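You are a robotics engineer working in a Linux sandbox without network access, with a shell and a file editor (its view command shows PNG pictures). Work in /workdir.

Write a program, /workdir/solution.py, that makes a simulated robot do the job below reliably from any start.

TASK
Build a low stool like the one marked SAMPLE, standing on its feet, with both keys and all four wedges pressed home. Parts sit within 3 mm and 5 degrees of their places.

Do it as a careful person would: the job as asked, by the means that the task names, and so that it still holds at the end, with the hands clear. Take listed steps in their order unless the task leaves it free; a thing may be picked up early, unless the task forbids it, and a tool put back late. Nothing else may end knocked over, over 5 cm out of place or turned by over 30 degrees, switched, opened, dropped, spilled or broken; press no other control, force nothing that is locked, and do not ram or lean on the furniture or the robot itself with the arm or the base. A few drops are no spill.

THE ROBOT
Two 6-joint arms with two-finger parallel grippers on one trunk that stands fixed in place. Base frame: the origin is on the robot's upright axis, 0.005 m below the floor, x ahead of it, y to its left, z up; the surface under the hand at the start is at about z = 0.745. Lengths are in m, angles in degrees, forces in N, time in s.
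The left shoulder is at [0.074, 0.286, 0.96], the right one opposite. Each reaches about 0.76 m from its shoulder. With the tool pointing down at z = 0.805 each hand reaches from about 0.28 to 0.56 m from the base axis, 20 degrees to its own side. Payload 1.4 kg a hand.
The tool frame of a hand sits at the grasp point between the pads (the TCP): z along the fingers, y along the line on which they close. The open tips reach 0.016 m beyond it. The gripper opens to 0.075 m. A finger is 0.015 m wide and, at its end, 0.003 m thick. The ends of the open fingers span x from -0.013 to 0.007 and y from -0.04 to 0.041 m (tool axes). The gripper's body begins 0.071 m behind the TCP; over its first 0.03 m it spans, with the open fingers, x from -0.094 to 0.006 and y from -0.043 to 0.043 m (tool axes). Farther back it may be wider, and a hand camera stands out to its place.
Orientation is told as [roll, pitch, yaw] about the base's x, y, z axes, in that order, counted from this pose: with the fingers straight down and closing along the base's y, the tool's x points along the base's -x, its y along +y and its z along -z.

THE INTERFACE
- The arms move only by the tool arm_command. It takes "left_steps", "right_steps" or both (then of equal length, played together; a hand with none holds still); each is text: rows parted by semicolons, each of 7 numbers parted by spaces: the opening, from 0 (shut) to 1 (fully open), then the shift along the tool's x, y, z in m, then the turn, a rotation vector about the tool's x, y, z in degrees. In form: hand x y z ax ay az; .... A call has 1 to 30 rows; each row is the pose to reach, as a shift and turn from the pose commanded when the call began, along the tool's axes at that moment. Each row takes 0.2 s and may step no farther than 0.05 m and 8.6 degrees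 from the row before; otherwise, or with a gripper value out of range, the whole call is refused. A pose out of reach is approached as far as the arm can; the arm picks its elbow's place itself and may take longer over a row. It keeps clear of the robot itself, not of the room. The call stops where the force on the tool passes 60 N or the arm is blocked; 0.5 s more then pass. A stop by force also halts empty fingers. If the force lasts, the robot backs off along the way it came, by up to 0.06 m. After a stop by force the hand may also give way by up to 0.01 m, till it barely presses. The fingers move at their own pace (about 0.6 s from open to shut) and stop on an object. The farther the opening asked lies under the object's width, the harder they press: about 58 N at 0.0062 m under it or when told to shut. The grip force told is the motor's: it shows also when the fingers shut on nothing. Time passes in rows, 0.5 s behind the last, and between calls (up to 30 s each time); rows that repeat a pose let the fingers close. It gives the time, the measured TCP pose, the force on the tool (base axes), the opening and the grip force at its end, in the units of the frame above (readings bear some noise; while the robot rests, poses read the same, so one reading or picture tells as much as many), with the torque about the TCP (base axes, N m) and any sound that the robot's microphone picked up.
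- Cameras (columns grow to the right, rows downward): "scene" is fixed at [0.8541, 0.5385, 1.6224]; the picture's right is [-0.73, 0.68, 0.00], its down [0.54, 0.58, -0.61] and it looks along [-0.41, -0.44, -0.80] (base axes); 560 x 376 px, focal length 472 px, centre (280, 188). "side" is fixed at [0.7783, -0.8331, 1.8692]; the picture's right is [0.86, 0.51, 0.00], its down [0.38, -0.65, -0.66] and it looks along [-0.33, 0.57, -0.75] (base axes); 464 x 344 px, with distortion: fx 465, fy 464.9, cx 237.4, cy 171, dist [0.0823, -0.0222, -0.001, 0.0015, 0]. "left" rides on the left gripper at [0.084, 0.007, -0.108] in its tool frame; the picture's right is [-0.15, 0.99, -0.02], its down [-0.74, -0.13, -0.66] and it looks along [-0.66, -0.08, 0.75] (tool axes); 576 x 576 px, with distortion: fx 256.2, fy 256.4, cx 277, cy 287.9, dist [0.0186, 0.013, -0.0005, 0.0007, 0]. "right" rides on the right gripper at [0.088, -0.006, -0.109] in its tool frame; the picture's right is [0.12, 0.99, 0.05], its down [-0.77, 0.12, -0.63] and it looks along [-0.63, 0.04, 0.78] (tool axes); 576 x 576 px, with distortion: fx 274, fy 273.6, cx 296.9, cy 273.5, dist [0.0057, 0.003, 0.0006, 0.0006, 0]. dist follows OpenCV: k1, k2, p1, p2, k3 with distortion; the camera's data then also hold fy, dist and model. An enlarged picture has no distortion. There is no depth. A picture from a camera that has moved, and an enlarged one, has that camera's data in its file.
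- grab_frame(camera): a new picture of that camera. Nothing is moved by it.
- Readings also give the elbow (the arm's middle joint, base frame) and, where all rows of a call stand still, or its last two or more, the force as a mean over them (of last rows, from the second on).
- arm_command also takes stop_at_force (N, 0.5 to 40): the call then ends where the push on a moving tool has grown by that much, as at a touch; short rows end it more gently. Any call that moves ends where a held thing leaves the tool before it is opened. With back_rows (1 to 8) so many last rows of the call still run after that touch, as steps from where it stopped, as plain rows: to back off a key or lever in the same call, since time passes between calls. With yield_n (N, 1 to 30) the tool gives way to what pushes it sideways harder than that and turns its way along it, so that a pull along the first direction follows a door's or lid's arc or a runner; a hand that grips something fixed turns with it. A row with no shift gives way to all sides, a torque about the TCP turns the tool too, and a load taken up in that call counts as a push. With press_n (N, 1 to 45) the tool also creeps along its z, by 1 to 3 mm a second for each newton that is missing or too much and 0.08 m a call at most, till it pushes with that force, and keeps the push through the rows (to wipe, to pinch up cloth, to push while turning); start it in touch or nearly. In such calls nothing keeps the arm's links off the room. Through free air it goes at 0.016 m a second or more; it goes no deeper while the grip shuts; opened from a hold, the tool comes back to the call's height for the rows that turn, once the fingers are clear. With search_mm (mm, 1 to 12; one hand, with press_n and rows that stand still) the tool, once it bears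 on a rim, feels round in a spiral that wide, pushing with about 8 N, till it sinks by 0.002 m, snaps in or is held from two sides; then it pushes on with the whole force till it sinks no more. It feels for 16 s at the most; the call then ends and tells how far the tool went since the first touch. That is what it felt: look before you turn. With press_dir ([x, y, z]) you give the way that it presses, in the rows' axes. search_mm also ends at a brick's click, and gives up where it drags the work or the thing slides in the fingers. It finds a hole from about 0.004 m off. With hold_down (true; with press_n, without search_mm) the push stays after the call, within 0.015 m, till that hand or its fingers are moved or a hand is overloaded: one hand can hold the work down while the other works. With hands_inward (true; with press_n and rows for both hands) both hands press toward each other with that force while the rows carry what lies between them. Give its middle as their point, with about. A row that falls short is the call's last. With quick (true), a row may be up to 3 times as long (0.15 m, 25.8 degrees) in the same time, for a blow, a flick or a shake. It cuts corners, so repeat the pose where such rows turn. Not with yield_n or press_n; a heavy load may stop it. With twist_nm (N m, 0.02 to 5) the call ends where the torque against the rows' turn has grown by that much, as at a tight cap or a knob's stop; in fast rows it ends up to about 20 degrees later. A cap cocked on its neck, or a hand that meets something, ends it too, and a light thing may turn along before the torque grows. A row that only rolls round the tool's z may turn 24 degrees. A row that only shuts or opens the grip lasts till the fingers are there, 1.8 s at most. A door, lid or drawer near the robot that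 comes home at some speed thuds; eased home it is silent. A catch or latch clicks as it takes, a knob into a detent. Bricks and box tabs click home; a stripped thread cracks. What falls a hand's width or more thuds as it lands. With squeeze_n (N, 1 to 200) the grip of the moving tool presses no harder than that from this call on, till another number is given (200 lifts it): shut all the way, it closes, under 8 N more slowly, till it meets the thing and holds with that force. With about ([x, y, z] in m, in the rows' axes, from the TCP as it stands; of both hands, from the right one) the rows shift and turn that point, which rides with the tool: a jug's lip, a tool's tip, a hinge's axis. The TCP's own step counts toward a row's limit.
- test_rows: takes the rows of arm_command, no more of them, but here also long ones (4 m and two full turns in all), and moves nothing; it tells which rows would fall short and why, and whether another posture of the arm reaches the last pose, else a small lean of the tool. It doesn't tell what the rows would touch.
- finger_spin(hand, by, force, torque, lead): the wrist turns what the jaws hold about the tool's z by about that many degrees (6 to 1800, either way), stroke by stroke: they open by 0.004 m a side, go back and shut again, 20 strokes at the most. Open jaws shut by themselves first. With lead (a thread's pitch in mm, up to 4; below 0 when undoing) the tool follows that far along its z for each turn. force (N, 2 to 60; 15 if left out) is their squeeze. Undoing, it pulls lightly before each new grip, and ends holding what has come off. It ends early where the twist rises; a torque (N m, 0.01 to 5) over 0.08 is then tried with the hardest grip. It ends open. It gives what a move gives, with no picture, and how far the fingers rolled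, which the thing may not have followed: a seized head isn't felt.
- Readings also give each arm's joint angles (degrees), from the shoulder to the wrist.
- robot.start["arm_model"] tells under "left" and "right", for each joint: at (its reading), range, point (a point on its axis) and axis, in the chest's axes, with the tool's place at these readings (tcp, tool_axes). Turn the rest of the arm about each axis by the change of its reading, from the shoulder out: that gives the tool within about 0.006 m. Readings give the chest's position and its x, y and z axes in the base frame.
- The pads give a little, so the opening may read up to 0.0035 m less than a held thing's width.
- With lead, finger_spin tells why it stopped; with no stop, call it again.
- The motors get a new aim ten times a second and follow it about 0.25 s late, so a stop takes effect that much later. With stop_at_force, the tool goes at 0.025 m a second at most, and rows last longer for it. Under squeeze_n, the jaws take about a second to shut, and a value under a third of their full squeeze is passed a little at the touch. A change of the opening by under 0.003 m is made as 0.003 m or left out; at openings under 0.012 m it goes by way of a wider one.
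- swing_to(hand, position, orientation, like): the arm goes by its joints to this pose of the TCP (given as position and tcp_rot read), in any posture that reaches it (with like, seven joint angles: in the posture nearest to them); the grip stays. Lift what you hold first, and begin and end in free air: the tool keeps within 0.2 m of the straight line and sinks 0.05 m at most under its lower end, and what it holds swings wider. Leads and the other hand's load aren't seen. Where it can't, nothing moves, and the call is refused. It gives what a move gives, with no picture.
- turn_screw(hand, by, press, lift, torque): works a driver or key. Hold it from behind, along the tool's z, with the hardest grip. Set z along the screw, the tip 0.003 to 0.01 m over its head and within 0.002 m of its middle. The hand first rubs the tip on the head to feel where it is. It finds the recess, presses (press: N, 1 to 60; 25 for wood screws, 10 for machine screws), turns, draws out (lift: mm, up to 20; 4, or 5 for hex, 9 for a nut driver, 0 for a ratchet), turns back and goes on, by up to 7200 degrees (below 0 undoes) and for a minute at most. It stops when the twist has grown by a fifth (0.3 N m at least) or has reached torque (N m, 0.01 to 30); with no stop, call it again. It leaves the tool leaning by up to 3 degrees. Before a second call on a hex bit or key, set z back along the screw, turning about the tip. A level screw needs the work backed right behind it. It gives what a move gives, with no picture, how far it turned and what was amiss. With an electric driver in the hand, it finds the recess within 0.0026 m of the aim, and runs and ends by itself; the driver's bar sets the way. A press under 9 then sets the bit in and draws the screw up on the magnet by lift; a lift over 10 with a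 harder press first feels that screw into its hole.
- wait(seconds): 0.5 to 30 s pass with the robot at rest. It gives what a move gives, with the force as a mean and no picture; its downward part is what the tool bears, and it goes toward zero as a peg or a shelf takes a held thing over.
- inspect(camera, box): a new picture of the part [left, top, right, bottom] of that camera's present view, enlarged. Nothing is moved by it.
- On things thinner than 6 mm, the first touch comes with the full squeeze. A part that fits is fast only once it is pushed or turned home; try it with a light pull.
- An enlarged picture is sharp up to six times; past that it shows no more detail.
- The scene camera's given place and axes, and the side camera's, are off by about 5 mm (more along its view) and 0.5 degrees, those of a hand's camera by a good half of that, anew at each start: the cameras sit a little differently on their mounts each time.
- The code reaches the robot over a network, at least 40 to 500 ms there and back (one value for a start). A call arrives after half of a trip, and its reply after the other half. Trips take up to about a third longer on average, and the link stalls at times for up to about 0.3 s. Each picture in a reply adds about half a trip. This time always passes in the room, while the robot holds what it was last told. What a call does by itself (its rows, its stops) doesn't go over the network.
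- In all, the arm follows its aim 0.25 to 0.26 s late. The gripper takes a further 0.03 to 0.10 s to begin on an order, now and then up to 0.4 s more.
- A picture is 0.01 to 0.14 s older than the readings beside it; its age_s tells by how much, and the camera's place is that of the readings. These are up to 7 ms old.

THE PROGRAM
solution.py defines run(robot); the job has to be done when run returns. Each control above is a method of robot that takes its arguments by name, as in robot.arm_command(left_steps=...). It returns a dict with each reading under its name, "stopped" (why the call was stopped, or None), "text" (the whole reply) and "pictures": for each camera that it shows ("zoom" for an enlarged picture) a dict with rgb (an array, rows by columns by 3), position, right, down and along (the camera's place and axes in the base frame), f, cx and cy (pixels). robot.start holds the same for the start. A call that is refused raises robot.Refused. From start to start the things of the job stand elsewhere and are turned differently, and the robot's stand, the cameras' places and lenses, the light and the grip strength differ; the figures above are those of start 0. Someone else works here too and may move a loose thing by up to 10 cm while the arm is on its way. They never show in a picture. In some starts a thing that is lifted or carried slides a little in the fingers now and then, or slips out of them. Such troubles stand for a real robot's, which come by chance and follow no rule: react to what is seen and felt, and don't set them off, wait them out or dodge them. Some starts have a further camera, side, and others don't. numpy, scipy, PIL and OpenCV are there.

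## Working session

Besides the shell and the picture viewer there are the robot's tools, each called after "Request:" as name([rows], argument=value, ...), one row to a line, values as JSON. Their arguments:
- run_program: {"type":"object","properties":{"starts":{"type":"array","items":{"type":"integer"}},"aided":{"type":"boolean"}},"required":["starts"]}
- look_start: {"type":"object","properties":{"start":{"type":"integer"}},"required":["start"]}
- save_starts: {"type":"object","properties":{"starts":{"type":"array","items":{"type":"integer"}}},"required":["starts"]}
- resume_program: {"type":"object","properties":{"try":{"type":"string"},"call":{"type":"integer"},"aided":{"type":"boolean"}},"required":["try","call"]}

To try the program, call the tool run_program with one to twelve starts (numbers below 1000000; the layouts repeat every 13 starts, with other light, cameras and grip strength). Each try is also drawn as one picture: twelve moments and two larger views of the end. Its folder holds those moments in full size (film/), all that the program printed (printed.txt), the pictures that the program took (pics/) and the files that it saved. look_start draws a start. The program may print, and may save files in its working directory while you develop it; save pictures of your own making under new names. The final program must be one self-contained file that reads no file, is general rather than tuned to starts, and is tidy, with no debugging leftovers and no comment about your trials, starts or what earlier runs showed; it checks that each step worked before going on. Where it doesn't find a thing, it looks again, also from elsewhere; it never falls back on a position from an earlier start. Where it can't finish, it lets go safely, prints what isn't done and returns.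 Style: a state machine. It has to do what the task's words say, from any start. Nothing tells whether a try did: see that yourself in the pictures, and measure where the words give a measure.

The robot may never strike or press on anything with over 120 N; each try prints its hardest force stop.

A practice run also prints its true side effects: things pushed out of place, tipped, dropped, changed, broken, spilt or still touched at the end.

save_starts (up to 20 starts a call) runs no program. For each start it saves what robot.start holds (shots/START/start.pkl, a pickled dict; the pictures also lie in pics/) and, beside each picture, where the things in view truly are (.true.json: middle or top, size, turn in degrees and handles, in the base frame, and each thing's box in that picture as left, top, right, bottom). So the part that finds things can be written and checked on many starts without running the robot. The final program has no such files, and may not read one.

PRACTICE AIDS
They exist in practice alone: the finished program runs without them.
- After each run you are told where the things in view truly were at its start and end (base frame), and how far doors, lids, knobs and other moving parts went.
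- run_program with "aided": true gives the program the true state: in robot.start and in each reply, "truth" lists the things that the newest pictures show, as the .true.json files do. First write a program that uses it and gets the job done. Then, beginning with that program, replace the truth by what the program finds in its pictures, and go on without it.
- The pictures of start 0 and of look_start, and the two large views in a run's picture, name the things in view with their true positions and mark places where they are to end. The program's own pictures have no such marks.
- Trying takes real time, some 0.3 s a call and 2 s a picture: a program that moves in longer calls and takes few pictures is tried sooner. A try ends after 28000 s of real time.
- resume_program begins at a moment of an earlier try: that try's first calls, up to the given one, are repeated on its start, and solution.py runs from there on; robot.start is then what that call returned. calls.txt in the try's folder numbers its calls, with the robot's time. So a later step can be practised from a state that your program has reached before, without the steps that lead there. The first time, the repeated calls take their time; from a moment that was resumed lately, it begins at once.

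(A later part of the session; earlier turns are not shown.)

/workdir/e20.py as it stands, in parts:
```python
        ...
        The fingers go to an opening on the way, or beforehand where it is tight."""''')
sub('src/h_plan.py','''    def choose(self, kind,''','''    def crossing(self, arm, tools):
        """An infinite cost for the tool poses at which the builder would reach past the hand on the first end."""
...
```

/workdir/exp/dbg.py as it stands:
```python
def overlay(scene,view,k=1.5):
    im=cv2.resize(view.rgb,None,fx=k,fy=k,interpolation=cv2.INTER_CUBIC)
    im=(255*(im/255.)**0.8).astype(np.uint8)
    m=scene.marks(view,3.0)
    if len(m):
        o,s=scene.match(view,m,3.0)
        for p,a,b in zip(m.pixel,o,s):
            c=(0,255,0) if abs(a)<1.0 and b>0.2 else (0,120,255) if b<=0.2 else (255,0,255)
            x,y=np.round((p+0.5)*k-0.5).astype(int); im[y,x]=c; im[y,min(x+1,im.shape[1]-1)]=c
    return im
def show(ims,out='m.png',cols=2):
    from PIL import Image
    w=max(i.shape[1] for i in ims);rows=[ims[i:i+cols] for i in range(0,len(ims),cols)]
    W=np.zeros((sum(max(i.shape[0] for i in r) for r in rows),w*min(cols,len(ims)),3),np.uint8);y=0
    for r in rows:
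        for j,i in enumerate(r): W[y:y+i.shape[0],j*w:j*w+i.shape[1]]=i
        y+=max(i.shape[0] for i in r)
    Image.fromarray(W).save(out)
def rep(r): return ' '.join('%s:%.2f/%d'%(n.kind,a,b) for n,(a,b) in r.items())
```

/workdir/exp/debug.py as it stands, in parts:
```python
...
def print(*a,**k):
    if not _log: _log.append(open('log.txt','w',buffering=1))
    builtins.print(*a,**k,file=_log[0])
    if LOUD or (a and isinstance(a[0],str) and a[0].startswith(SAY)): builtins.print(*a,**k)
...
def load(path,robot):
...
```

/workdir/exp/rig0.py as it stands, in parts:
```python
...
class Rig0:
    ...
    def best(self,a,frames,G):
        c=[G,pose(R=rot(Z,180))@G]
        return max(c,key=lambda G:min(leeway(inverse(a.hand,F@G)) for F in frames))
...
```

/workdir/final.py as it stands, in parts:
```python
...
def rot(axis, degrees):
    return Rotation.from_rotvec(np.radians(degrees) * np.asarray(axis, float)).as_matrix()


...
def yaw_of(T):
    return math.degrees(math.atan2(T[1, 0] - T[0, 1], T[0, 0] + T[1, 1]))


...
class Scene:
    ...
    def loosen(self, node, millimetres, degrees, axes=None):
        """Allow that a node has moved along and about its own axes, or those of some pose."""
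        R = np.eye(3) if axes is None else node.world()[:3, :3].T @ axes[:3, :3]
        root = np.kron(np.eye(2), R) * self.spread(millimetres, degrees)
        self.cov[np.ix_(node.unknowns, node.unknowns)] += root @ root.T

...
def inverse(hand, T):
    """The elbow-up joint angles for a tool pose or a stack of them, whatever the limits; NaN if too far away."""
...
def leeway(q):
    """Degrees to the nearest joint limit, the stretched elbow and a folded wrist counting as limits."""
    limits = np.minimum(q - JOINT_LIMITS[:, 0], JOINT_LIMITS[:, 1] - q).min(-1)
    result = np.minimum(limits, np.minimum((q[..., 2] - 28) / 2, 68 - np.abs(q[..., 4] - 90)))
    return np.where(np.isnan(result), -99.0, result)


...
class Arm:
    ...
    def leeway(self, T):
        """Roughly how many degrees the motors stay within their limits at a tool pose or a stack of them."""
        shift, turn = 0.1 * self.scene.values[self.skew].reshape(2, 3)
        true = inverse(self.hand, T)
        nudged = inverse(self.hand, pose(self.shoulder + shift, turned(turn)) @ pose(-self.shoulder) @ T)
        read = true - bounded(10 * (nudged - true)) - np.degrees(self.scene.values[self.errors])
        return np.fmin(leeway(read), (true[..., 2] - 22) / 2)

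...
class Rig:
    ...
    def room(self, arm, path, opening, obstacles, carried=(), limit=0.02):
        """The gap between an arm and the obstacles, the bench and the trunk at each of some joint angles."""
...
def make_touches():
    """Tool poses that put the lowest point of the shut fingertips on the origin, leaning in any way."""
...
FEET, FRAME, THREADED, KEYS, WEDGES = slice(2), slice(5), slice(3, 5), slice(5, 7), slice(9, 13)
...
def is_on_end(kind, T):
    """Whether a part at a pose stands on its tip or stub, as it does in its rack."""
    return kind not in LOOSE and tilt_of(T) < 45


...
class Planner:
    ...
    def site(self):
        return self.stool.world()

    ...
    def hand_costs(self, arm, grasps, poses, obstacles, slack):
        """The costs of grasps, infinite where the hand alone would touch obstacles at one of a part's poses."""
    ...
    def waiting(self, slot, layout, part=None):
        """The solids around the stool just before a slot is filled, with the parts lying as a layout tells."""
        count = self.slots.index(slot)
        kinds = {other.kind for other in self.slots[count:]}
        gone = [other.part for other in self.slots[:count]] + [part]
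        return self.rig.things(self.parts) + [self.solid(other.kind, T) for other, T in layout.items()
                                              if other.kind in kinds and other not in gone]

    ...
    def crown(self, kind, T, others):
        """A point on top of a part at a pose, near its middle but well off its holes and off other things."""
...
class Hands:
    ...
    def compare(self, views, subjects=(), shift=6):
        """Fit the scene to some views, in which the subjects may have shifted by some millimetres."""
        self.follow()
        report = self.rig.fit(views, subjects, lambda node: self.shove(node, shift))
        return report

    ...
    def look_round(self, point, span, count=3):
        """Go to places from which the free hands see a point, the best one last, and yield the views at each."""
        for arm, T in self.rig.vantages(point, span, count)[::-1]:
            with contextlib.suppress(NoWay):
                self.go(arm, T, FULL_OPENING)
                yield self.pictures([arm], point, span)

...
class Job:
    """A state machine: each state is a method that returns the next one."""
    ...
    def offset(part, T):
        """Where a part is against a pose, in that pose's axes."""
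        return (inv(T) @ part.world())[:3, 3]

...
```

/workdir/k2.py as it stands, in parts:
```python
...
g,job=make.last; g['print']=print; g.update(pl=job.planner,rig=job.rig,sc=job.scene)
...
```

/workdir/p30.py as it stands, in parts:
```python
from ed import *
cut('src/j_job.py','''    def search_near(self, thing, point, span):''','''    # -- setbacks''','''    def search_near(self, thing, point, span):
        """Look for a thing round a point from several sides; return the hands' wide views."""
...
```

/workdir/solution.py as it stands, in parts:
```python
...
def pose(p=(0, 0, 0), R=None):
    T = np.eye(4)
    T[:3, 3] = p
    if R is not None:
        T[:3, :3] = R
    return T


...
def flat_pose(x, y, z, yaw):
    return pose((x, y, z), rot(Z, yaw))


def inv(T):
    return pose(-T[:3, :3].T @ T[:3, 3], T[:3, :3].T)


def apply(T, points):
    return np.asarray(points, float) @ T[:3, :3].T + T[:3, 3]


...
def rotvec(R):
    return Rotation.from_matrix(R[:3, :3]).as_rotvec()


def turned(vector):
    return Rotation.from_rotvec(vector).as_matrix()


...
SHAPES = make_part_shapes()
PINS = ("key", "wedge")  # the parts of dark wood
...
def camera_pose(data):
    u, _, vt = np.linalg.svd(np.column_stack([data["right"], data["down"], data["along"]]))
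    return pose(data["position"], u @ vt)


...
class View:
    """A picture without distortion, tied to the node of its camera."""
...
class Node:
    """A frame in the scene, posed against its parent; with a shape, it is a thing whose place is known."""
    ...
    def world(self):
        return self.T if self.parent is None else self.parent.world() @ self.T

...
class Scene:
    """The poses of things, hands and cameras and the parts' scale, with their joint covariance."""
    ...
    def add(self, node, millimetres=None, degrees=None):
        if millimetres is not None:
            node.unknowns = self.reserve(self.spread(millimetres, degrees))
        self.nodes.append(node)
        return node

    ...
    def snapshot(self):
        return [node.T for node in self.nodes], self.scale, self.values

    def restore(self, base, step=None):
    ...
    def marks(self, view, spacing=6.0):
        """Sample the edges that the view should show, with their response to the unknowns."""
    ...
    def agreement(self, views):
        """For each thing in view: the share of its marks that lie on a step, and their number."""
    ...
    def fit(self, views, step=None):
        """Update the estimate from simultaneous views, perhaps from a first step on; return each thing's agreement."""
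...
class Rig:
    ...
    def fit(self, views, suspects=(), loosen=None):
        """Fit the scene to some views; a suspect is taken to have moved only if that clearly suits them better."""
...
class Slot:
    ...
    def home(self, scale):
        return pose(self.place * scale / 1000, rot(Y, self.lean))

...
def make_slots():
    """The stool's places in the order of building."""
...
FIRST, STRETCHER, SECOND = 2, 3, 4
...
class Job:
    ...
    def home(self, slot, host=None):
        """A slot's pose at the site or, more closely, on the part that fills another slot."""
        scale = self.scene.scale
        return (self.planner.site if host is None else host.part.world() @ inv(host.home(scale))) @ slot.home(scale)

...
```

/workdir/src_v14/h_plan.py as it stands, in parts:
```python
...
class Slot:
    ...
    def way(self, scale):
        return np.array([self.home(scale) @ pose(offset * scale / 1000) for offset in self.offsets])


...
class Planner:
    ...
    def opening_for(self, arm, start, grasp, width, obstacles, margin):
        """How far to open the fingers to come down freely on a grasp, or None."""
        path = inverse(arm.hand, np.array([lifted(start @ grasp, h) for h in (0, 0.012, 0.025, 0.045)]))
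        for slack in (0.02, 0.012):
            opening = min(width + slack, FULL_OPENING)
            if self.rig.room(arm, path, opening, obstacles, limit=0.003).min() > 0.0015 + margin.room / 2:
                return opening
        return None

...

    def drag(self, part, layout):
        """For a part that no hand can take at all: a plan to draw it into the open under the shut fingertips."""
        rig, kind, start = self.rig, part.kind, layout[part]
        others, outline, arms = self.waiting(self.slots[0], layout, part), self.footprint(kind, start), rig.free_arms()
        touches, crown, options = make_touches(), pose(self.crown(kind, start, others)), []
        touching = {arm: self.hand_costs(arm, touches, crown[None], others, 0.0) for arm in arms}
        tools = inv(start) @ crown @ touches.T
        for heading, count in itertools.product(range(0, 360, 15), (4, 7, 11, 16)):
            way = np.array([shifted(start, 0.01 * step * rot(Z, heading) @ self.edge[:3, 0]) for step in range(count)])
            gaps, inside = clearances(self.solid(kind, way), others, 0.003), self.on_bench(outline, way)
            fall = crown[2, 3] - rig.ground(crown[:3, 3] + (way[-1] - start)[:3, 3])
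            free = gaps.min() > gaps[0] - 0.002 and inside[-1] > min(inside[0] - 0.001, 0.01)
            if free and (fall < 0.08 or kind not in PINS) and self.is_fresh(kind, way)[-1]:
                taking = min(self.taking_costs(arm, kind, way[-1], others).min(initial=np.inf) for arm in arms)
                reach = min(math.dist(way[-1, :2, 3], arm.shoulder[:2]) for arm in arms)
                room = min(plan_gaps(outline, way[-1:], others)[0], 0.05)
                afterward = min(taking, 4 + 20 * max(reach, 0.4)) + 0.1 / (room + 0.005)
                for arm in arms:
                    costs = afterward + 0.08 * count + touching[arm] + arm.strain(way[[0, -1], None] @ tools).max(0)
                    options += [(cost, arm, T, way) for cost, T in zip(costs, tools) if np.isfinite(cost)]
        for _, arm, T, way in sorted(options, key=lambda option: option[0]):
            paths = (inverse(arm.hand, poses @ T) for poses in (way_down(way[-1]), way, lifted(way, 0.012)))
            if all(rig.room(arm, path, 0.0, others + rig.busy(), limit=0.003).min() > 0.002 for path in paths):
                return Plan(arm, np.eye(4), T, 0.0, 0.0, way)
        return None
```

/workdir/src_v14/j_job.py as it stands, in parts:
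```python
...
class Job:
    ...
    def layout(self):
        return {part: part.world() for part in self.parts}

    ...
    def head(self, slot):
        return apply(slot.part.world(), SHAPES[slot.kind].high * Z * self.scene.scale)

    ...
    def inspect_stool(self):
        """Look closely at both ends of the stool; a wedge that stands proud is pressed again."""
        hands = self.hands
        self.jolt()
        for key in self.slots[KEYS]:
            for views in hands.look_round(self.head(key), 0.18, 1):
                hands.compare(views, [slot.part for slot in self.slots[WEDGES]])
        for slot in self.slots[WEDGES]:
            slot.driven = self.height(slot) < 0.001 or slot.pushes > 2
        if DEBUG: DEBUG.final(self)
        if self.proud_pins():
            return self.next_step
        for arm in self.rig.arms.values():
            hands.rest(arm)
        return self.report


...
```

```bash
cd /workdir && cat > endfit.py <<'E'
"""endfit.py run x y floor yaw scale groups(comma lists of picture names): fit a finished stool to saved pictures"""
import sys,json,cv2,numpy as np
from solution import *
np.set_printoptions(precision=1,suppress=True)
run,x,y,fl,yaw,s=sys.argv[1],*map(float,sys.argv[2:7])
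sc=Scene(s,0.005); bench=sc.add(Node('bench',None,pose((0,0,fl))),0.001,0.001)
st=sc.add(Node('stool',bench,flat_pose(x,y,0,yaw)),0.01,0.01); slots=make_slots()
for sl in slots:
    pin=sl.kind in PINS
    sl.part=sc.add(Node(sl.kind,st,sl.home(s),SHAPES[sl.kind],'wood'),2 if pin else .5,4 if pin else 1 if sl.kind=='stretcher' else .4)
for grp in sys.argv[7:]:
    ds=[]
    for n in grp.split(','):
        d=json.load(open(f'{run}/pics/{n}.json')); d['rgb']=cv2.imread(f'{run}/pics/{n}.png')[...,::-1].copy(); ds.append(d)
    cam=sc.add(Node('cam',None,camera_pose(ds[0])),10,3); views=[View(d,cam) for d in ds]
    base,cov=sc.snapshot(),sc.cov.copy(); best=None; rng=np.random.default_rng(0); T0=cam.T
    for k in range(25):
        sc.restore(base); sc.cov=cov.copy()
        cam.T=T0@pose(rng.normal(0,.004,3)*(k>0),turned(np.radians(rng.normal(0,2.5,3))*(k>0)+1e-9))
        sc.fit(views[:1]); sc.cov=cov.copy(); r=sc.fit(views); sh=sum(a*b for a,b in r.values())/max(sum(b for a,b in r.values()),1)
        if best is None or sh>best[0]: best=sh,sc.snapshot(),sc.cov.copy()
        if sh>.93: break
    sc.restore(best[1]); sc.cov=best[2]; print(grp,'agreement %.2f'%best[0])
ref=slots[STRETCHER].part.world()@inv(slots[STRETCHER].home(sc.scale))
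for sl in slots[2:]:
  for nm,R in (('stretcher',ref),('stool',st.world())):
    D=inv(R@sl.home(sc.scale))@sl.part.world(); m=SHAPES[sl.kind].middle*sc.scale
    print('%-9s'%sl.kind,'vs',nm,'origin',D[:3,3]*1000,'middle',(apply(D,m)-m)*1000,'rot',np.degrees(rotvec(D)),end=' | ')
  print()
E
timeout 550 python3 endfit.py runs/104_start121 0.427 0.1313 0.7425 -79.8 0.948 924_left,927_zoom 930_right,933_zoom
```

```text
924_left,927_zoom agreement 0.93
930_right,933_zoom agreement 0.93
end       vs stretcher origin [-0.3 -0.1  0.6] middle [-0.   0.2  0.6] rot [-0.2  0.3  0.1] | end       vs stool origin [-0.3  0.2  0.3] middle [0.  0.2 0.3] rot [-0.   0.3  0.2] | 
stretcher vs stretcher origin [0. 0. 0.] middle [ 0.  0. -0.] rot [0. 0. 0.] | stretcher vs stool origin [ 0.1  0.3 -0.3] middle [ 0.1  0.2 -0.3] rot [0.2 0.  0.1] | 
end       vs stretcher origin [ 0.1 -0.5  0.8] middle [ 0.1 -0.3  0.8] rot [-0.2  0.  -0. ] | end       vs stool origin [0.1 0.  0.4] middle [0.2 0.  0.4] rot [0.  0.1 0.1] | 
key       vs stretcher origin [-1.6 -0.3  0.6] middle [-0.8 -0.3  0.6] rot [-0.   1.4 -0.1] | key       vs stool origin [-1.5 -0.3  0.3] middle [-0.8 -0.4  0.3] rot [0.2 1.4 0. ] | 
key       vs stretcher origin [ 0.6 -0.3 -0.5] middle [ 0.3  0.1 -0.5] rot [-0.8 -0.5  0.5] | key       vs stool origin [ 0.7  0.2 -0.9] middle [ 0.4  0.5 -0.9] rot [-0.6 -0.5  0.6] | 
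board     vs stretcher origin [0.2 0.1 0.7] middle [0.2 0.1 0.7] rot [-0.1 -0.   0. ] | board     vs stool origin [0.3 0.1 0.3] middle [0.3 0.1 0.3] rot [0.1 0.  0.2] | 
board     vs stretcher origin [-0.   0.3  0.5] middle [-0.   0.3  0.5] rot [-0.1 -0.  -0.2] | board     vs stool origin [0.  0.3 0.3] middle [0.  0.2 0.3] rot [ 0.2  0.  -0.1] | 
wedge     vs stretcher origin [0.3 0.4 0.9] middle [0.5 0.5 0.9] rot [-0.4  0.6 -0.1] | wedge     vs stool origin [0.5 0.2 0.5] middle [0.7 0.3 0.5] rot [-0.2  0.6  0. ] | 
wedge     vs stretcher origin [-0.   0.2  0.7] middle [0.2 0.4 0.6] rot [-0.8  0.8 -0.7] | wedge     vs stool origin [-0.   0.   0.5] middle [0.2 0.2 0.5] rot [-0.6  0.8 -0.6] | 
wedge     vs stretcher origin [ 0.2 -0.2  1.1] middle [ 0.2 -0.1  1.1] rot [-0.5 -0.1 -0.2] | wedge     vs stool origin [ 0.4 -0.1  0.6] middle [0.4 0.  0.6] rot [-0.3 -0.1 -0.1] | 
wedge     vs stretcher origin [ 0.1 -0.2  0.8] middle [ 0.1 -0.1  0.8] rot [-0.3 -0.   0.3] | wedge     vs stool origin [0.1 0.  0.6] middle [0.1 0.1 0.6] rot [-0.1 -0.   0.4] | 
```

```bash
cd /workdir && cat >> endfit.py <<'E'
print({('%s%d'%(n.kind,i)):(round(a,2),round(b)) for i,(n,(a,b)) in enumerate(sc.agreement(views).items())})
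im=cv2.resize((255*(ds[-1]['rgb'][...,::-1]/255.)**.6).astype(np.uint8),None,fx=3,fy=3,interpolation=cv2.INTER_CUBIC)
for p in sc.marks(views[-1],4.0).pixel: cv2.circle(im,(int(3*p[0]),int(3*p[1])),1,(0,255,0),-1)
cv2.imwrite('m.png',im[:900,300:1500])
E
timeout 550 python3 endfit.py runs/104_start121 0.427 0.1313 0.7425 -79.8 0.948 924_left,927_zoom 930_right,933_zoom | tail -1; cat mkd.sh; md5sum solution.py runs/104_start121/solution.py
```

```text
{'end0': (np.float64(0.9), 17), 'stretcher1': (np.float64(0.82), 50), 'end2': (np.float64(0.95), 141), 'key3': (np.float64(0.87), 64), 'board4': (np.float64(0.94), 150), 'board5': (np.float64(0.96), 156), 'wedge6': (np.float64(0.95), 25), 'wedge7': (np.float64(0.89), 18), 'wedge8': (np.float64(0.92), 34), 'wedge9': (np.float64(0.96), 40)}
#!/bin/bash
# debug build; optional arg: state pickles (space separated) to resume from
cd /workdir; cat src/?_*.py exp/dbg.py exp/debug.py > solution.py
if [ -n "$1" ]; then echo "RESUME='$(realpath $1 | tr '\n' ' ')'" >> solution.py; fi
shift; for f in "$@"; do cat $f >> solution.py; done
python3 -m py_compile solution.py
3e8fb417cc86e701556f5d272a89ee88  solution.py
3e8fb417cc86e701556f5d272a89ee88  runs/104_start121/solution.py
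```

View /workdir/m.png

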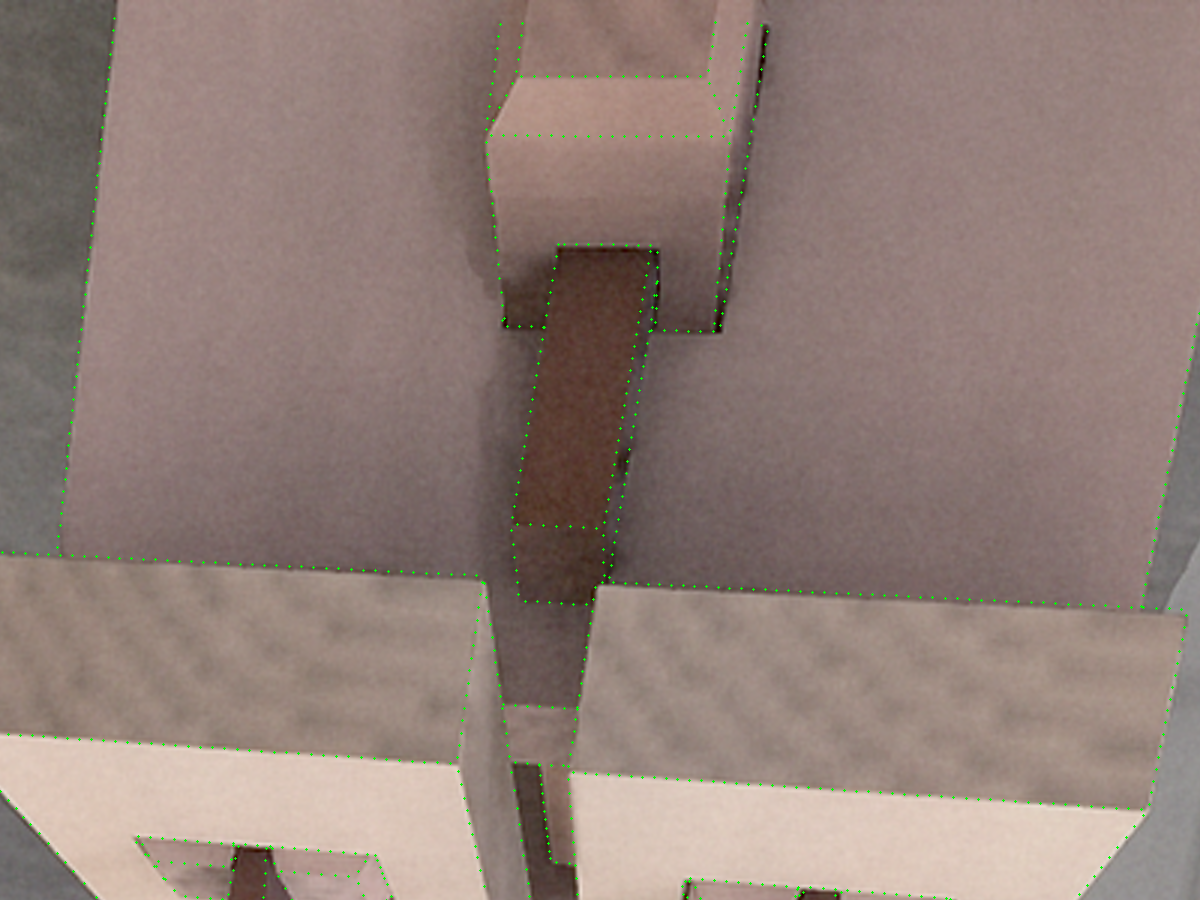

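```bash
cd /workdir && cp solution.py solution_v14.py && ./mkd.sh "" && grep -n "def final" -A14 exp/debug.py
```

```text
52:    def final(s,job):
53-        for sl in job.slots: print('   final',sl.kind,job.offset(sl.part,job.home(sl))*1000,np.degrees(rotvec(inv(job.home(sl))@sl.part.world())),sl.pushes,sl.driven)
54-    def state(s,job,state):
55-        robot=job.rig.robot
56-        print('STATE',state.__name__,'call',robot.n,'real %.0f cpu %.0f'%(time.time()-s.t0,time.process_time()),'scale %.3f floor %.1f'%(job.scene.scale,job.rig.floor()*1000))
57-        if state.__name__ in ('next_step','recover','search'): dump(job,state.__name__,'state_%03d.pkl'%robot.n)
58-def dump(job,name,path):
59-    class P(pickle.Pickler):
60-        def persistent_id(s,o):
61-            if isinstance(o,Spy): return ('robot',)
62-            for k,v in SHAPES.items():
63-                if o is v: return ('shape',k)
64-            if isinstance(o,type) and globals().get(o.__name__) is o and o.__module__==Job.__module__: return ('class',o.__name__)
65-        def reducer_override(s,o):
66-            if type(o).__module__==Job.__module__ and not isinstance(o,type):
```

Request:
run_program(starts=[121], aided=true)

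```text
start 121: the program ran to its end; ended at 1516 s after 963 calls; force stops 0; side effects: none; picture: runs/105_start121/film.png
truly, at the start (base frame, m): stool stretcher middle [0.63, 0.028, 0.763], turned -162.0 degrees; stool end middle [0.637, -0.086, 0.816], turned -77.0 degrees; stool foot middle [0.438, 0.346, 0.754], turned 0.0 degrees; seat board middle [0.516, 0.183, 0.751], turned 0.0 degrees; tusk key middle [0.516, -0.144, 0.777], turned -77.0 degrees; stool end middle [0.654, -0.16, 0.816], turned -77.0 degrees; stool foot middle [0.404, 0.596, 0.754], turned -36.0 degrees; seat board middle [0.438, 0.502, 0.751], turned 26.0 degrees; tusk key middle [0.528, -0.199, 0.777], turned -77.0 degrees; tenon wedge middle [0.455, -0.112, 0.767], turned -77.0 degrees; tenon wedge middle [0.465, -0.156, 0.767], turned -77.0 degrees; tenon wedge middle [0.475, -0.201, 0.767], turned -77.0 degrees; tenon wedge middle [0.485, -0.245, 0.767], turned -77.0 degrees
truly, at the end (base frame, m): stool stretcher middle [0.426, 0.131, 0.816], turned -80.0 degrees; stool end middle [0.41, 0.22, 0.818], turned -80.0 degrees; stool foot middle [0.44, 0.043, 0.754], turned -80.0 degrees; seat board middle [0.457, 0.136, 0.878], turned -80.0 degrees; tusk key middle [0.408, 0.236, 0.829], turned -80.0 degrees; stool end middle [0.44, 0.043, 0.818], turned -80.0 degrees; stool foot middle [0.41, 0.221, 0.754], turned -80.0 degrees; seat board middle [0.394, 0.126, 0.878], turned -80.0 degrees; tusk key middle [0.444, 0.027, 0.829], turned 100.0 degrees; tenon wedge middle [0.379, 0.214, 0.891], turned -81.0 degrees; tenon wedge middle [0.409, 0.037, 0.89], turned -80.0 degrees; tenon wedge middle [0.442, 0.225, 0.891], turned -81.0 degrees; tenon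 wedge middle [0.472, 0.048, 0.89], turned -81.0 degrees
!! [138] stopped in row 6 (right hand): the held thing left the tool; the commanded pose is now the ['fetch_part', 'fetch', 'glide'] ['end', 'stretcher']
!! lost stretcher [146]
!! found stretcher moved 5 turned 1 up [  0.  -0. 100.] low 0 [157]
Done: the stool is built.
```

```bash
cd /workdir && cp solution_v14.py solution.py; ls runs/105_start121 | grep -v state_ | head; f=$(ls runs/105_start121/*.txt | grep -v calls); grep -h "^STATE.*\(pin\|key\|board\|inspect\)\|^   pin\|final\|sink left" $f | cut -c1-110 | awk '/sink left/{s=$0;next}{if(s!=""){print $0 "  <" s; s=""} else print}' | head -120
```

```text
calls.txt
film
film.png
log.txt
look000.jpg
look001.jpg
look002.jpg
look003.jpg
look004.jpg
look005.jpg
STATE start_pin call 275 real 437 cpu 64 scale 0.947 floor 742.6
   pin [-1.6 -0.2 23.6] [-0.6  1.1  0.1]  <      sink left 0.2 force [ 0.9  0.3 -2.1] side [-1.9  3.2]
STATE drive_key call 305 real 497 cpu 69 scale 0.947 floor 742.5
   pin [-0.7 -0.3  4.6] [-1.3  0.7 -0. ]  <      sink left -0.2 force [-2.5  0.6  6.6] side [ 0.5 -0.5]
   pin [-0.6 -0.3  4.5] [-1.1  0.7 -0. ]  <      sink left 0.4 force [ 0.6 -0.3  4.3]
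   pin [-0.7 -0.2  3.9] [-0.4  0.9 -0.1]  <      sink left 1.4 force [0.2 0.5 6.7]
   pin [-0.7 -0.1  2.5] [-0.   0.8 -0.1]  <      sink left 0.5 force [3.3 0.4 6.9]
   pin [-0.6 -0.1  2.3] [ 0.1  0.8 -0. ]  <      sink left 1.0 force [2.1 1.  5.9]
   pin [-0.6 -0.   2.3] [0.1 0.8 0.1]  <      sink left 1.4 force [0.8 0.3 5.2]
   pin [-0.6 -0.   2.3] [0.1 0.8 0. ]  <      sink left 1.9 force [-1.3  0.2  6.2]
   pin [-0.4 -0.   1.4] [-0.   0.6 -0. ]  <      sink left 1.7 force [-0.   0.1  7.1]
   pin [-0.3  0.   0.9] [ 0.3  0.5 -0. ]  <      sink left 2.0 force [-0.5  0.2  6.3]
   pin [-0.3  0.   0.6] [0.2 0.5 0. ]  <      sink left 1.5 force [ 1.4 -0.2  7.4]
   pin [-0.3  0.1  0. ] [ 0.4  0.4 -0. ]  <      sink left 1.2 force [-0.8  0.3  5.8]
STATE start_pin call 452 real 690 cpu 87 scale 0.947 floor 742.5
   pin [ 7.  -0.2 26.5] [-1.9 -1.5  0.3]  <      sink left 0.4 force [-6.5 -2.9 -1.8] side [-2.3 -8.3]
STATE drive_key call 490 real 783 cpu 94 scale 0.947 floor 742.5
   pin [ 4.3 -0.8  5.7] [-1.6 -1.6  0.3]  <      sink left -0.6 force [ 2.5 -2.3  5.6] side [-3.4  4.1]
   pin [ 4.3 -0.6  5.2] [-2.  -1.4  0.2]  <      sink left 9.3 force [-4.5  2.6 13.7]
STATE square_key call 522 real 841 cpu 96 scale 0.947 floor 742.6
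   pin [ 4.2 -0.5  5. ] [-1.9 -1.5  0.2]
STATE drive_key call 534 real 857 cpu 98 scale 0.947 floor 742.4
   pin [ 3.6 -0.4  4.7] [-1.9 -1.5  0. ]  <      sink left -0.6 force [-0.9 -0.4  5.8] side [-5.9  4.7]
   pin [ 3.4 -0.3  4.7] [-1.8 -1.4 -0. ]  <      sink left 5.8 force [-2.3  0.2  8.5]
   pin [ 1.5 -0.2  4.5] [-1.6 -1.6 -0.1]  <      sink left 7.0 force [-2.2  0.7  8.6]
   pin [ 1.2 -0.2  4.5] [-1.6 -1.5 -0.1]  <      sink left 8.0 force [-2.9  1.5  9.2]
   pin [ 1.2 -0.3  4.4] [-1.7 -1.5 -0.1]  <      sink left 9.2 force [-0.3 -0.6 12.7]
   pin [ 1.2 -0.3  4.3] [-1.6 -1.5 -0. ]  <      sink left 10.4 force [-2.6  0.9 12.1]
   pin [ 0.9 -0.4  2.1] [-1.5 -1.1  0.1]  <      sink left 10.1 force [ 0.  -1.1 14.1]
   pin [ 0.6 -0.4  1. ] [-1.2 -0.9  0.2]  <      sink left 10.1 force [ 1.7 -2.1 13.4]
   pin [ 0.7 -0.4  0.8] [-1.1 -0.9  0.2]  <      sink left 10.2 force [-1.1 -0.5 12.3]
   pin [ 0.6 -0.3  0.6] [-1.  -0.8  0.2]  <      sink left 9.9 force [ 0.7 -2.1 13.1]
   pin [ 0.7 -0.3  0.5] [-1.  -0.9  0.2]  <      sink left 9.7 force [-0.4 -1.4 12.3]
   pin [ 0.6 -0.3  0.4] [-1.  -0.8  0.2]  <      sink left 10.1 force [-0.2 -0.4 12.3]
   pin [ 0.7 -0.2  0.4] [-1.  -0.8  0.2]  <      sink left 10.1 force [-1.3  0.4 12.5]
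STATE lay_board call 671 real 1028 cpu 110 scale 0.947 floor 742.4
STATE lay_board call 702 real 1072 cpu 115 scale 0.947 floor 742.4
STATE start_pin call 735 real 1121 cpu 121 scale 0.947 floor 742.4
   pin [0.  0.  0.2] [-0.   0.1 -0.1]  <      sink left 1.9 force [-2.6 -0.1  5.5] side [-0.6  0.7]
STATE start_pin call 788 real 1220 cpu 135 scale 0.947 floor 742.5
   pin [ 0.  -0.1  0.2] [-0.1  0.1 -0.2]  <      sink left 2.0 force [1.3 2.  6.7] side [-0.2 -2.4]
STATE start_pin call 836 real 1321 cpu 145 scale 0.947 floor 742.6
   pin [ 0.  -0.   0.2] [-0.1 -0.2  0. ]  <      sink left 1.2 force [2.3 2.6 7.4] side [-0.7 -1.3]
STATE start_pin call 891 real 1439 cpu 158 scale 0.947 floor 742.6
   pin [-0.1  0.3  1.4] [ 0.2 -0.1  0.1]  <      sink left 1.3 force [1.5 2.6 7. ] side [-0.1 -1.2]
   pin [0.1 0.1 0.3] [ 0.2 -0.1 -0.1]  <      sink left 0.6 force [ 4.  -2.3  8. ] side [ 1.7 -0.1]
STATE inspect_stool call 950 real 1564 cpu 170 scale 0.946 floor 742.5
   final foot [-1.  -0.6  0. ] [-0. -0.  0.] 0 False
   final foot [-0.2 -0.1  0.2] [ 0.  -0.  -0.1] 0 False
   final end [-0.5 -0.1  0.2] [-0.   0.5  0.1] 0 False
   final stretcher [ 0.  -0.  -0.3] [-0.1  0.   0. ] 0 False
   final end [-0.1 -0.3  0.2] [-0.1  0.1 -0.1] 0 False
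   final key [-0.7  0.4 -0.3] [ 0.7  0.9 -0.1] 1 True
   final key [ 0.7 -0.3  0.1] [-0.9 -0.8  0.2] 2 True
   final board [ 0.3 -0.2  0.2] [0.  0.  0.1] 0 False
   final board [ 0.4 -0.   0.2] [ 0.   0.  -0.1] 0 False
   final wedge [ 0.6 -0.1  0.4] [ 0.   0.6 -0.1] 0 True
   final wedge [ 0.5 -0.1  0.4] [-0.1  0.6 -0.2] 0 True
   final wedge [ 0.1 -0.2  0.4] [-0.  -0.   0.2] 0 True
   final wedge [ 0.1 -0.1  0.4] [ 0.  -0.  -0.1] 1 True
```

```bash
cd /workdir && python3 - <<'E'
def rep(old,new):
    global s
    assert s.count(old)==1,old
    s=s.replace(old,new)
p='src/j_job.py'; s=open(p).read()
rep('''        for key in self.slots[KEYS]:
            for views in hands.look_round(self.head(key), 0.18, 1):
                hands.compare(views, [slot.part for slot in self.slots[WEDGES]])
''','''        for key in self.slots[KEYS]:
            self.scene.loosen(key.part, (1.5, 0.5, 1), 1.5)
            for views in hands.look_round(self.head(key), 0.18, 1):
                hands.compare(views, [slot.part for slot in (key, *self.slots[WEDGES])])
''')
open(p,'w').write(s)
E
cat > snip.py <<'E'
np.set_printoptions(precision=3,suppress=True)
part=[p for p in job.parts if p.kind in PINS and not is_on_end(p.kind,p.world())][0]; lay=job.layout()
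others=pl.waiting(pl.slots[0],lay,part)
c=pl.crown(part.kind,part.world(),others)
print('site',pl.site[:2,3],yaw_of(pl.site),'crown in stool',apply(inv(pl.site),c)*1000/sc.scale,'boards',[bool(s.part) for s in job.slots[7:9]])
t=make_touches()
for arm in rig.arms.values():
    tools=pose(c)@t.T; lw=arm.leeway(tools); hc=pl.hand_costs(arm,t,pose(c)[None],others,0.0)
    ok=np.flatnonzero(lw>0)
    gaps=rig.room(arm,inverse(arm.hand,tools[ok]),0.0,others) if len(ok) else np.array([-1])
    print(arm.hand,'reachable',len(ok),'free',np.isfinite(hc).sum(),'best leeway of free',lw[np.isfinite(hc)].max(initial=-99),'best gap of reachable',gaps.max())
E
for c in "25 7" "38 14" "2 15"; do timeout 180 python3 k2.py $c 1 < snip.py 2>&1 | tail -3; done
```

```text
site [ 0.455 -0.06 ] -90.00000196565462 crown in stool [58.169 89.206 10.   ] boards [False, False]
left reachable 108 free 185 best leeway of free -99.0 best gap of reachable -6.373264815123098e-05
right reachable 251 free 185 best leeway of free 9.354695742383221 best gap of reachable 0.008395098007382591
site [ 0.44  -0.045] -90.00000196565462 crown in stool [55.491 85.141  4.305] boards [True, True]
left reachable 138 free 94 best leeway of free -99.0 best gap of reachable -0.004590535259647796
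right reachable 262 free 87 best leeway of free 2.970021355643098 best gap of reachable 0.004171431589214736
site [0.44  0.045] -80.00000109024126 crown in stool [39.17  78.785  4.305] boards [True, True]
left reachable 217 free 71 best leeway of free -99.0 best gap of reachable -0.0012581756142482576
right reachable 196 free 70 best leeway of free -99.0 best gap of reachable -0.007836455344977022
```

```bash
cd /workdir && cat >> snip.py <<'E'
import inspect,textwrap
src=open('src/h_plan.py').read(); src=textwrap.dedent(src[src.index('    def drag('):])
src=src.replace("    for _, arm, T, way in sorted(","    print('options',len(options)); rec=[]\n    for _, arm, T, way in sorted(").replace("        if all(rig.room(","        paths=list(paths); rec.append([rig.room(arm, path, 0.0, others, limit=0.01).min() for path in paths]+[*(way[-1]-way[0])[:2,3]])\n        if all(rig.room(").replace("    return None","    rec=np.array(rec).reshape(-1,5); print(rec[np.argsort(-rec[:,1:3].min(1))[:6]]*1000); print(rec[np.argsort(-rec[:,:3].min(1))[:3]]*1000)")
exec(src,globals())
print(drag(pl,part,lay) is not None)
E
for c in "25 7" "38 14"; do timeout 280 python3 k2.py $c 1 < snip.py 2>&1 | tail -14; done
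```

```text
site [ 0.455 -0.06 ] -90.00000196565462 crown in stool [58.169 89.206 10.   ] boards [False, False]
left reachable 108 free 185 best leeway of free -99.0 best gap of reachable -6.373264815123098e-05
right reachable 251 free 185 best leeway of free 9.354695742383221 best gap of reachable 0.008395098007382591
options 86
[[ -1.359  -1.359  -0.824 -13.865  26.604]
 [ -5.269  -5.269  -3.384 -20.278  22.109]
 [ -7.296  -7.296  -5.666 -20.278  22.109]
 [ -7.568  -7.568  -0.824 -20.278  22.109]
 [ -8.102  -8.102  -8.102 -20.278  22.109]
 [ -8.107  -8.107  -7.711 -13.865  26.604]]
[[ -1.359  -1.359  -0.824 -13.865  26.604]
 [ -5.269  -5.269  -3.384 -20.278  22.109]
 [ -7.296  -7.296  -5.666 -20.278  22.109]]
False
site [ 0.44  -0.045] -90.00000196565462 crown in stool [55.491 85.141  4.305] boards [True, True]
left reachable 138 free 94 best leeway of free -99.0 best gap of reachable -0.004590535259647796
right reachable 262 free 87 best leeway of free 2.970021355643098 best gap of reachable 0.004171431589214736
options 21
[[  1.056   1.604   1.87    0.152  30.   ]
 [ -0.26   -0.208  -1.047  -7.618  29.017]
 [ -4.164  -3.781  -3.781 -14.868  26.056]
 [ -9.629  -9.629  -9.629 -21.105  21.32 ]
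 [-12.206 -11.292 -10.86  -25.904  15.131]
 [-13.654 -12.308 -12.349 -28.938   7.911]]
[[  1.056   1.604   1.87    0.152  30.   ]
 [ -0.26   -0.208  -1.047  -7.618  29.017]
 [ -4.164  -3.781  -3.781 -14.868  26.056]]
False
```

```bash
cd /workdir && ls runs/105_start121/state_9*; cat > exp/stale.py <<'E'

_inspect0 = Job.inspect_stool
def inspect_stool(self):
    a, b = (slot.part for slot in self.slots[KEYS])
    a.T = a.T @ pose((-0.003, 0, 0.001), rot(Y, 3))
    b.T = b.T @ pose((0.003, 0, -0.0015), rot(Z, 2))
    for sl in self.slots[KEYS]: print('!! stale', self.offset(sl.part, self.home(sl)) * 1000)
    r = _inspect0(self)
    for sl in self.slots[KEYS]: print('!! fresh', self.offset(sl.part, self.home(sl)) * 1000, np.degrees(rotvec(inv(self.home(sl)) @ sl.part.world())))
    return r
Job.inspect_stool = inspect_stool
E
./mkd.sh runs/105_start121/state_948.pkl exp/stale.py
```

```text
runs/105_start121/state_920.pkl
runs/105_start121/state_948.pkl
```

Request:
resume_program(try="105_start121", call=948, aided=true)

```text
start 121: the program ran to its end; ended at 1517 s after 15 calls; force stops 0; side effects: none; picture: runs/106_start121/film.png
truly, at the start (base frame, m): stool stretcher middle [0.63, 0.028, 0.763], turned -162.0 degrees; stool end middle [0.637, -0.086, 0.816], turned -77.0 degrees; stool foot middle [0.438, 0.346, 0.754], turned 0.0 degrees; seat board middle [0.516, 0.183, 0.751], turned 0.0 degrees; tusk key middle [0.516, -0.144, 0.777], turned -77.0 degrees; stool end middle [0.654, -0.16, 0.816], turned -77.0 degrees; stool foot middle [0.404, 0.596, 0.754], turned -36.0 degrees; seat board middle [0.438, 0.502, 0.751], turned 26.0 degrees; tusk key middle [0.528, -0.199, 0.777], turned -77.0 degrees; tenon wedge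 middle [0.455, -0.112, 0.767], turned -77.0 degrees; tenon wedge middle [0.465, -0.156, 0.767], turned -77.0 degrees; tenon wedge middle [0.475, -0.201, 0.767], turned -77.0 degrees; tenon wedge middle [0.485, -0.245, 0.767], turned -77.0 degrees
truly, at the end (base frame, m): stool stretcher middle [0.426, 0.131, 0.816], turned -80.0 degrees; stool end middle [0.41, 0.22, 0.818], turned -80.0 degrees; stool foot middle [0.44, 0.043, 0.754], turned -80.0 degrees; seat board middle [0.457, 0.136, 0.878], turned -80.0 degrees; tusk key middle [0.408, 0.236, 0.829], turned -80.0 degrees; stool end middle [0.44, 0.043, 0.818], turned -80.0 degrees; stool foot middle [0.41, 0.221, 0.754], turned -80.0 degrees; seat board middle [0.394, 0.126, 0.878], turned -80.0 degrees; tusk key middle [0.444, 0.027, 0.829], turned 100.0 degrees; tenon wedge middle [0.379, 0.214, 0.891], turned -81.0 degrees; tenon wedge middle [0.409, 0.037, 0.89], turned -80.0 degrees; tenon wedge middle [0.442, 0.225, 0.891], turned -81.0 degrees; tenon wedge middle [0.472, 0.048, 0.89], turned -81.0 degrees
!! stale [-3.6  0.3  0.7]
!! stale [ 3.7 -0.4 -1.3]
!! fresh [-1.5  0.1 -0.1] [0.  2.  0.1]
!! fresh [ 4.  -0.6 -1.8] [-1.1 -1.7  0.5]
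Not done; not in its place: key.
```

```bash
cd /workdir && cut -c1-260 runs/106_start121/log.txt | tail -42 | head -26; ls runs/106_start121; cat looks.py | head -20
```

```text
STATE next_step call 948 real 1160 cpu 4 scale 0.946 floor 742.5
  look 192 [950] cs     low: 
STATE inspect_stool call 950 real 1162 cpu 5 scale 0.946 floor 742.5
!! stale [-3.6  0.3  0.7]
!! stale [ 3.7 -0.4 -1.3]
  look 193 [955] LLcs key 0.95/60 e[-0.2  0.3 -0. ] z56.0 t2 | wedge 0.98/79 e[-0.1  0.1 -0.5] z131.0 t1 | wedge 0.99/74 e[ 0.3  0.  -0.5] z131.0 t1 | wedge 0.86/7 e[0.1 0.4 0.5] z131.0 t0 | wedge 0.99/30 e[0.5 0.3 0.4] z131.0 t0  l:chi7/1.0mm   low: 
  look 194 [962] RLRcs key 0.68/66 e[ 0.  -2.7 -1.9] z56.0 t3 | wedge 0.99/66 e[-0.1  0.1 -0.5] z131.0 t1 | wedge 0.94/18 e[ 0.3  0.  -0.5] z131.0 t1 | wedge 0.95/81 e[0.1 0.5 0.5] z131.0 t0 | wedge 0.97/113 e[0.5 0.3 0.5] z131.0 t0  l:chi0/0.1mm r:chi5/1.5mm 
   final foot [-1.  -0.4  0.1] [-0.  -0.2  0. ] 0 False
   final foot [-0.2 -0.   0.2] [ 0.1 -0.2 -0.1] 0 False
   final end [-0.4 -0.   0.2] [-0.   0.5  0.1] 0 False
   final stretcher [-0.  -0.  -0.3] [-0.2  0.1  0. ] 0 False
   final end [-0.  -0.2  0.2] [-0.1  0.  -0.1] 0 False
   final key [-1.5  0.1 -0.1] [0.  2.  0.1] 1 True
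   final key [ 4.  -0.6 -1.8] [-1.1 -1.7  0.5] 2 True
   final board [ 0.3 -0.1  0.2] [0.  0.1 0.1] 0 False
   final board [0.3 0.1 0.2] [ 0.   0.  -0.1] 0 False
   final wedge [ 0.5 -0.   0.4] [-0.   0.7 -0.1] 0 True
   final wedge [ 0.5 -0.   0.4] [-0.1  0.7 -0.3] 0 True
   final wedge [ 0.1 -0.1  0.4] [-0.1 -0.1  0.2] 0 True
   final wedge [ 0.1 -0.1  0.4] [-0.  -0.1 -0.3] 1 True
!! fresh [-1.5  0.1 -0.1] [0.  2.  0.1]
!! fresh [ 4.  -0.6 -1.8] [-1.1 -1.7  0.5]
STATE report call 963 real 1179 cpu 11 scale 0.946 floor 742.5
Not done; not in its place: key.
calls.txt
film
film.png
log.txt
look192.jpg
look193.jpg
look194.jpg
pics
printed.txt
readings.txt
solution.py
state_948.pkl
import sys
from PIL import Image
# usage: looks.py run look[:view] ...   -> tiles, 3 per row
d=sys.argv[1]; ims=[]
for k in sys.argv[2:]:
    n,_,v=k.partition(':'); im=Image.open('runs/%s/look%03d.jpg'%(d,int(n)))
    for j in (map(int,v) if v else range(im.width//576)):
        ims.append(im.crop((576*(j%3),576*(j//3),576*(j%3+1),576*(j//3+1))))
M=Image.new('RGB',(576*min(3,len(ims)),576*((len(ims)+2)//3)))
for j,i in enumerate(ims): M.paste(i,(576*(j%3),576*(j//3)))
M.save('m.png')
```

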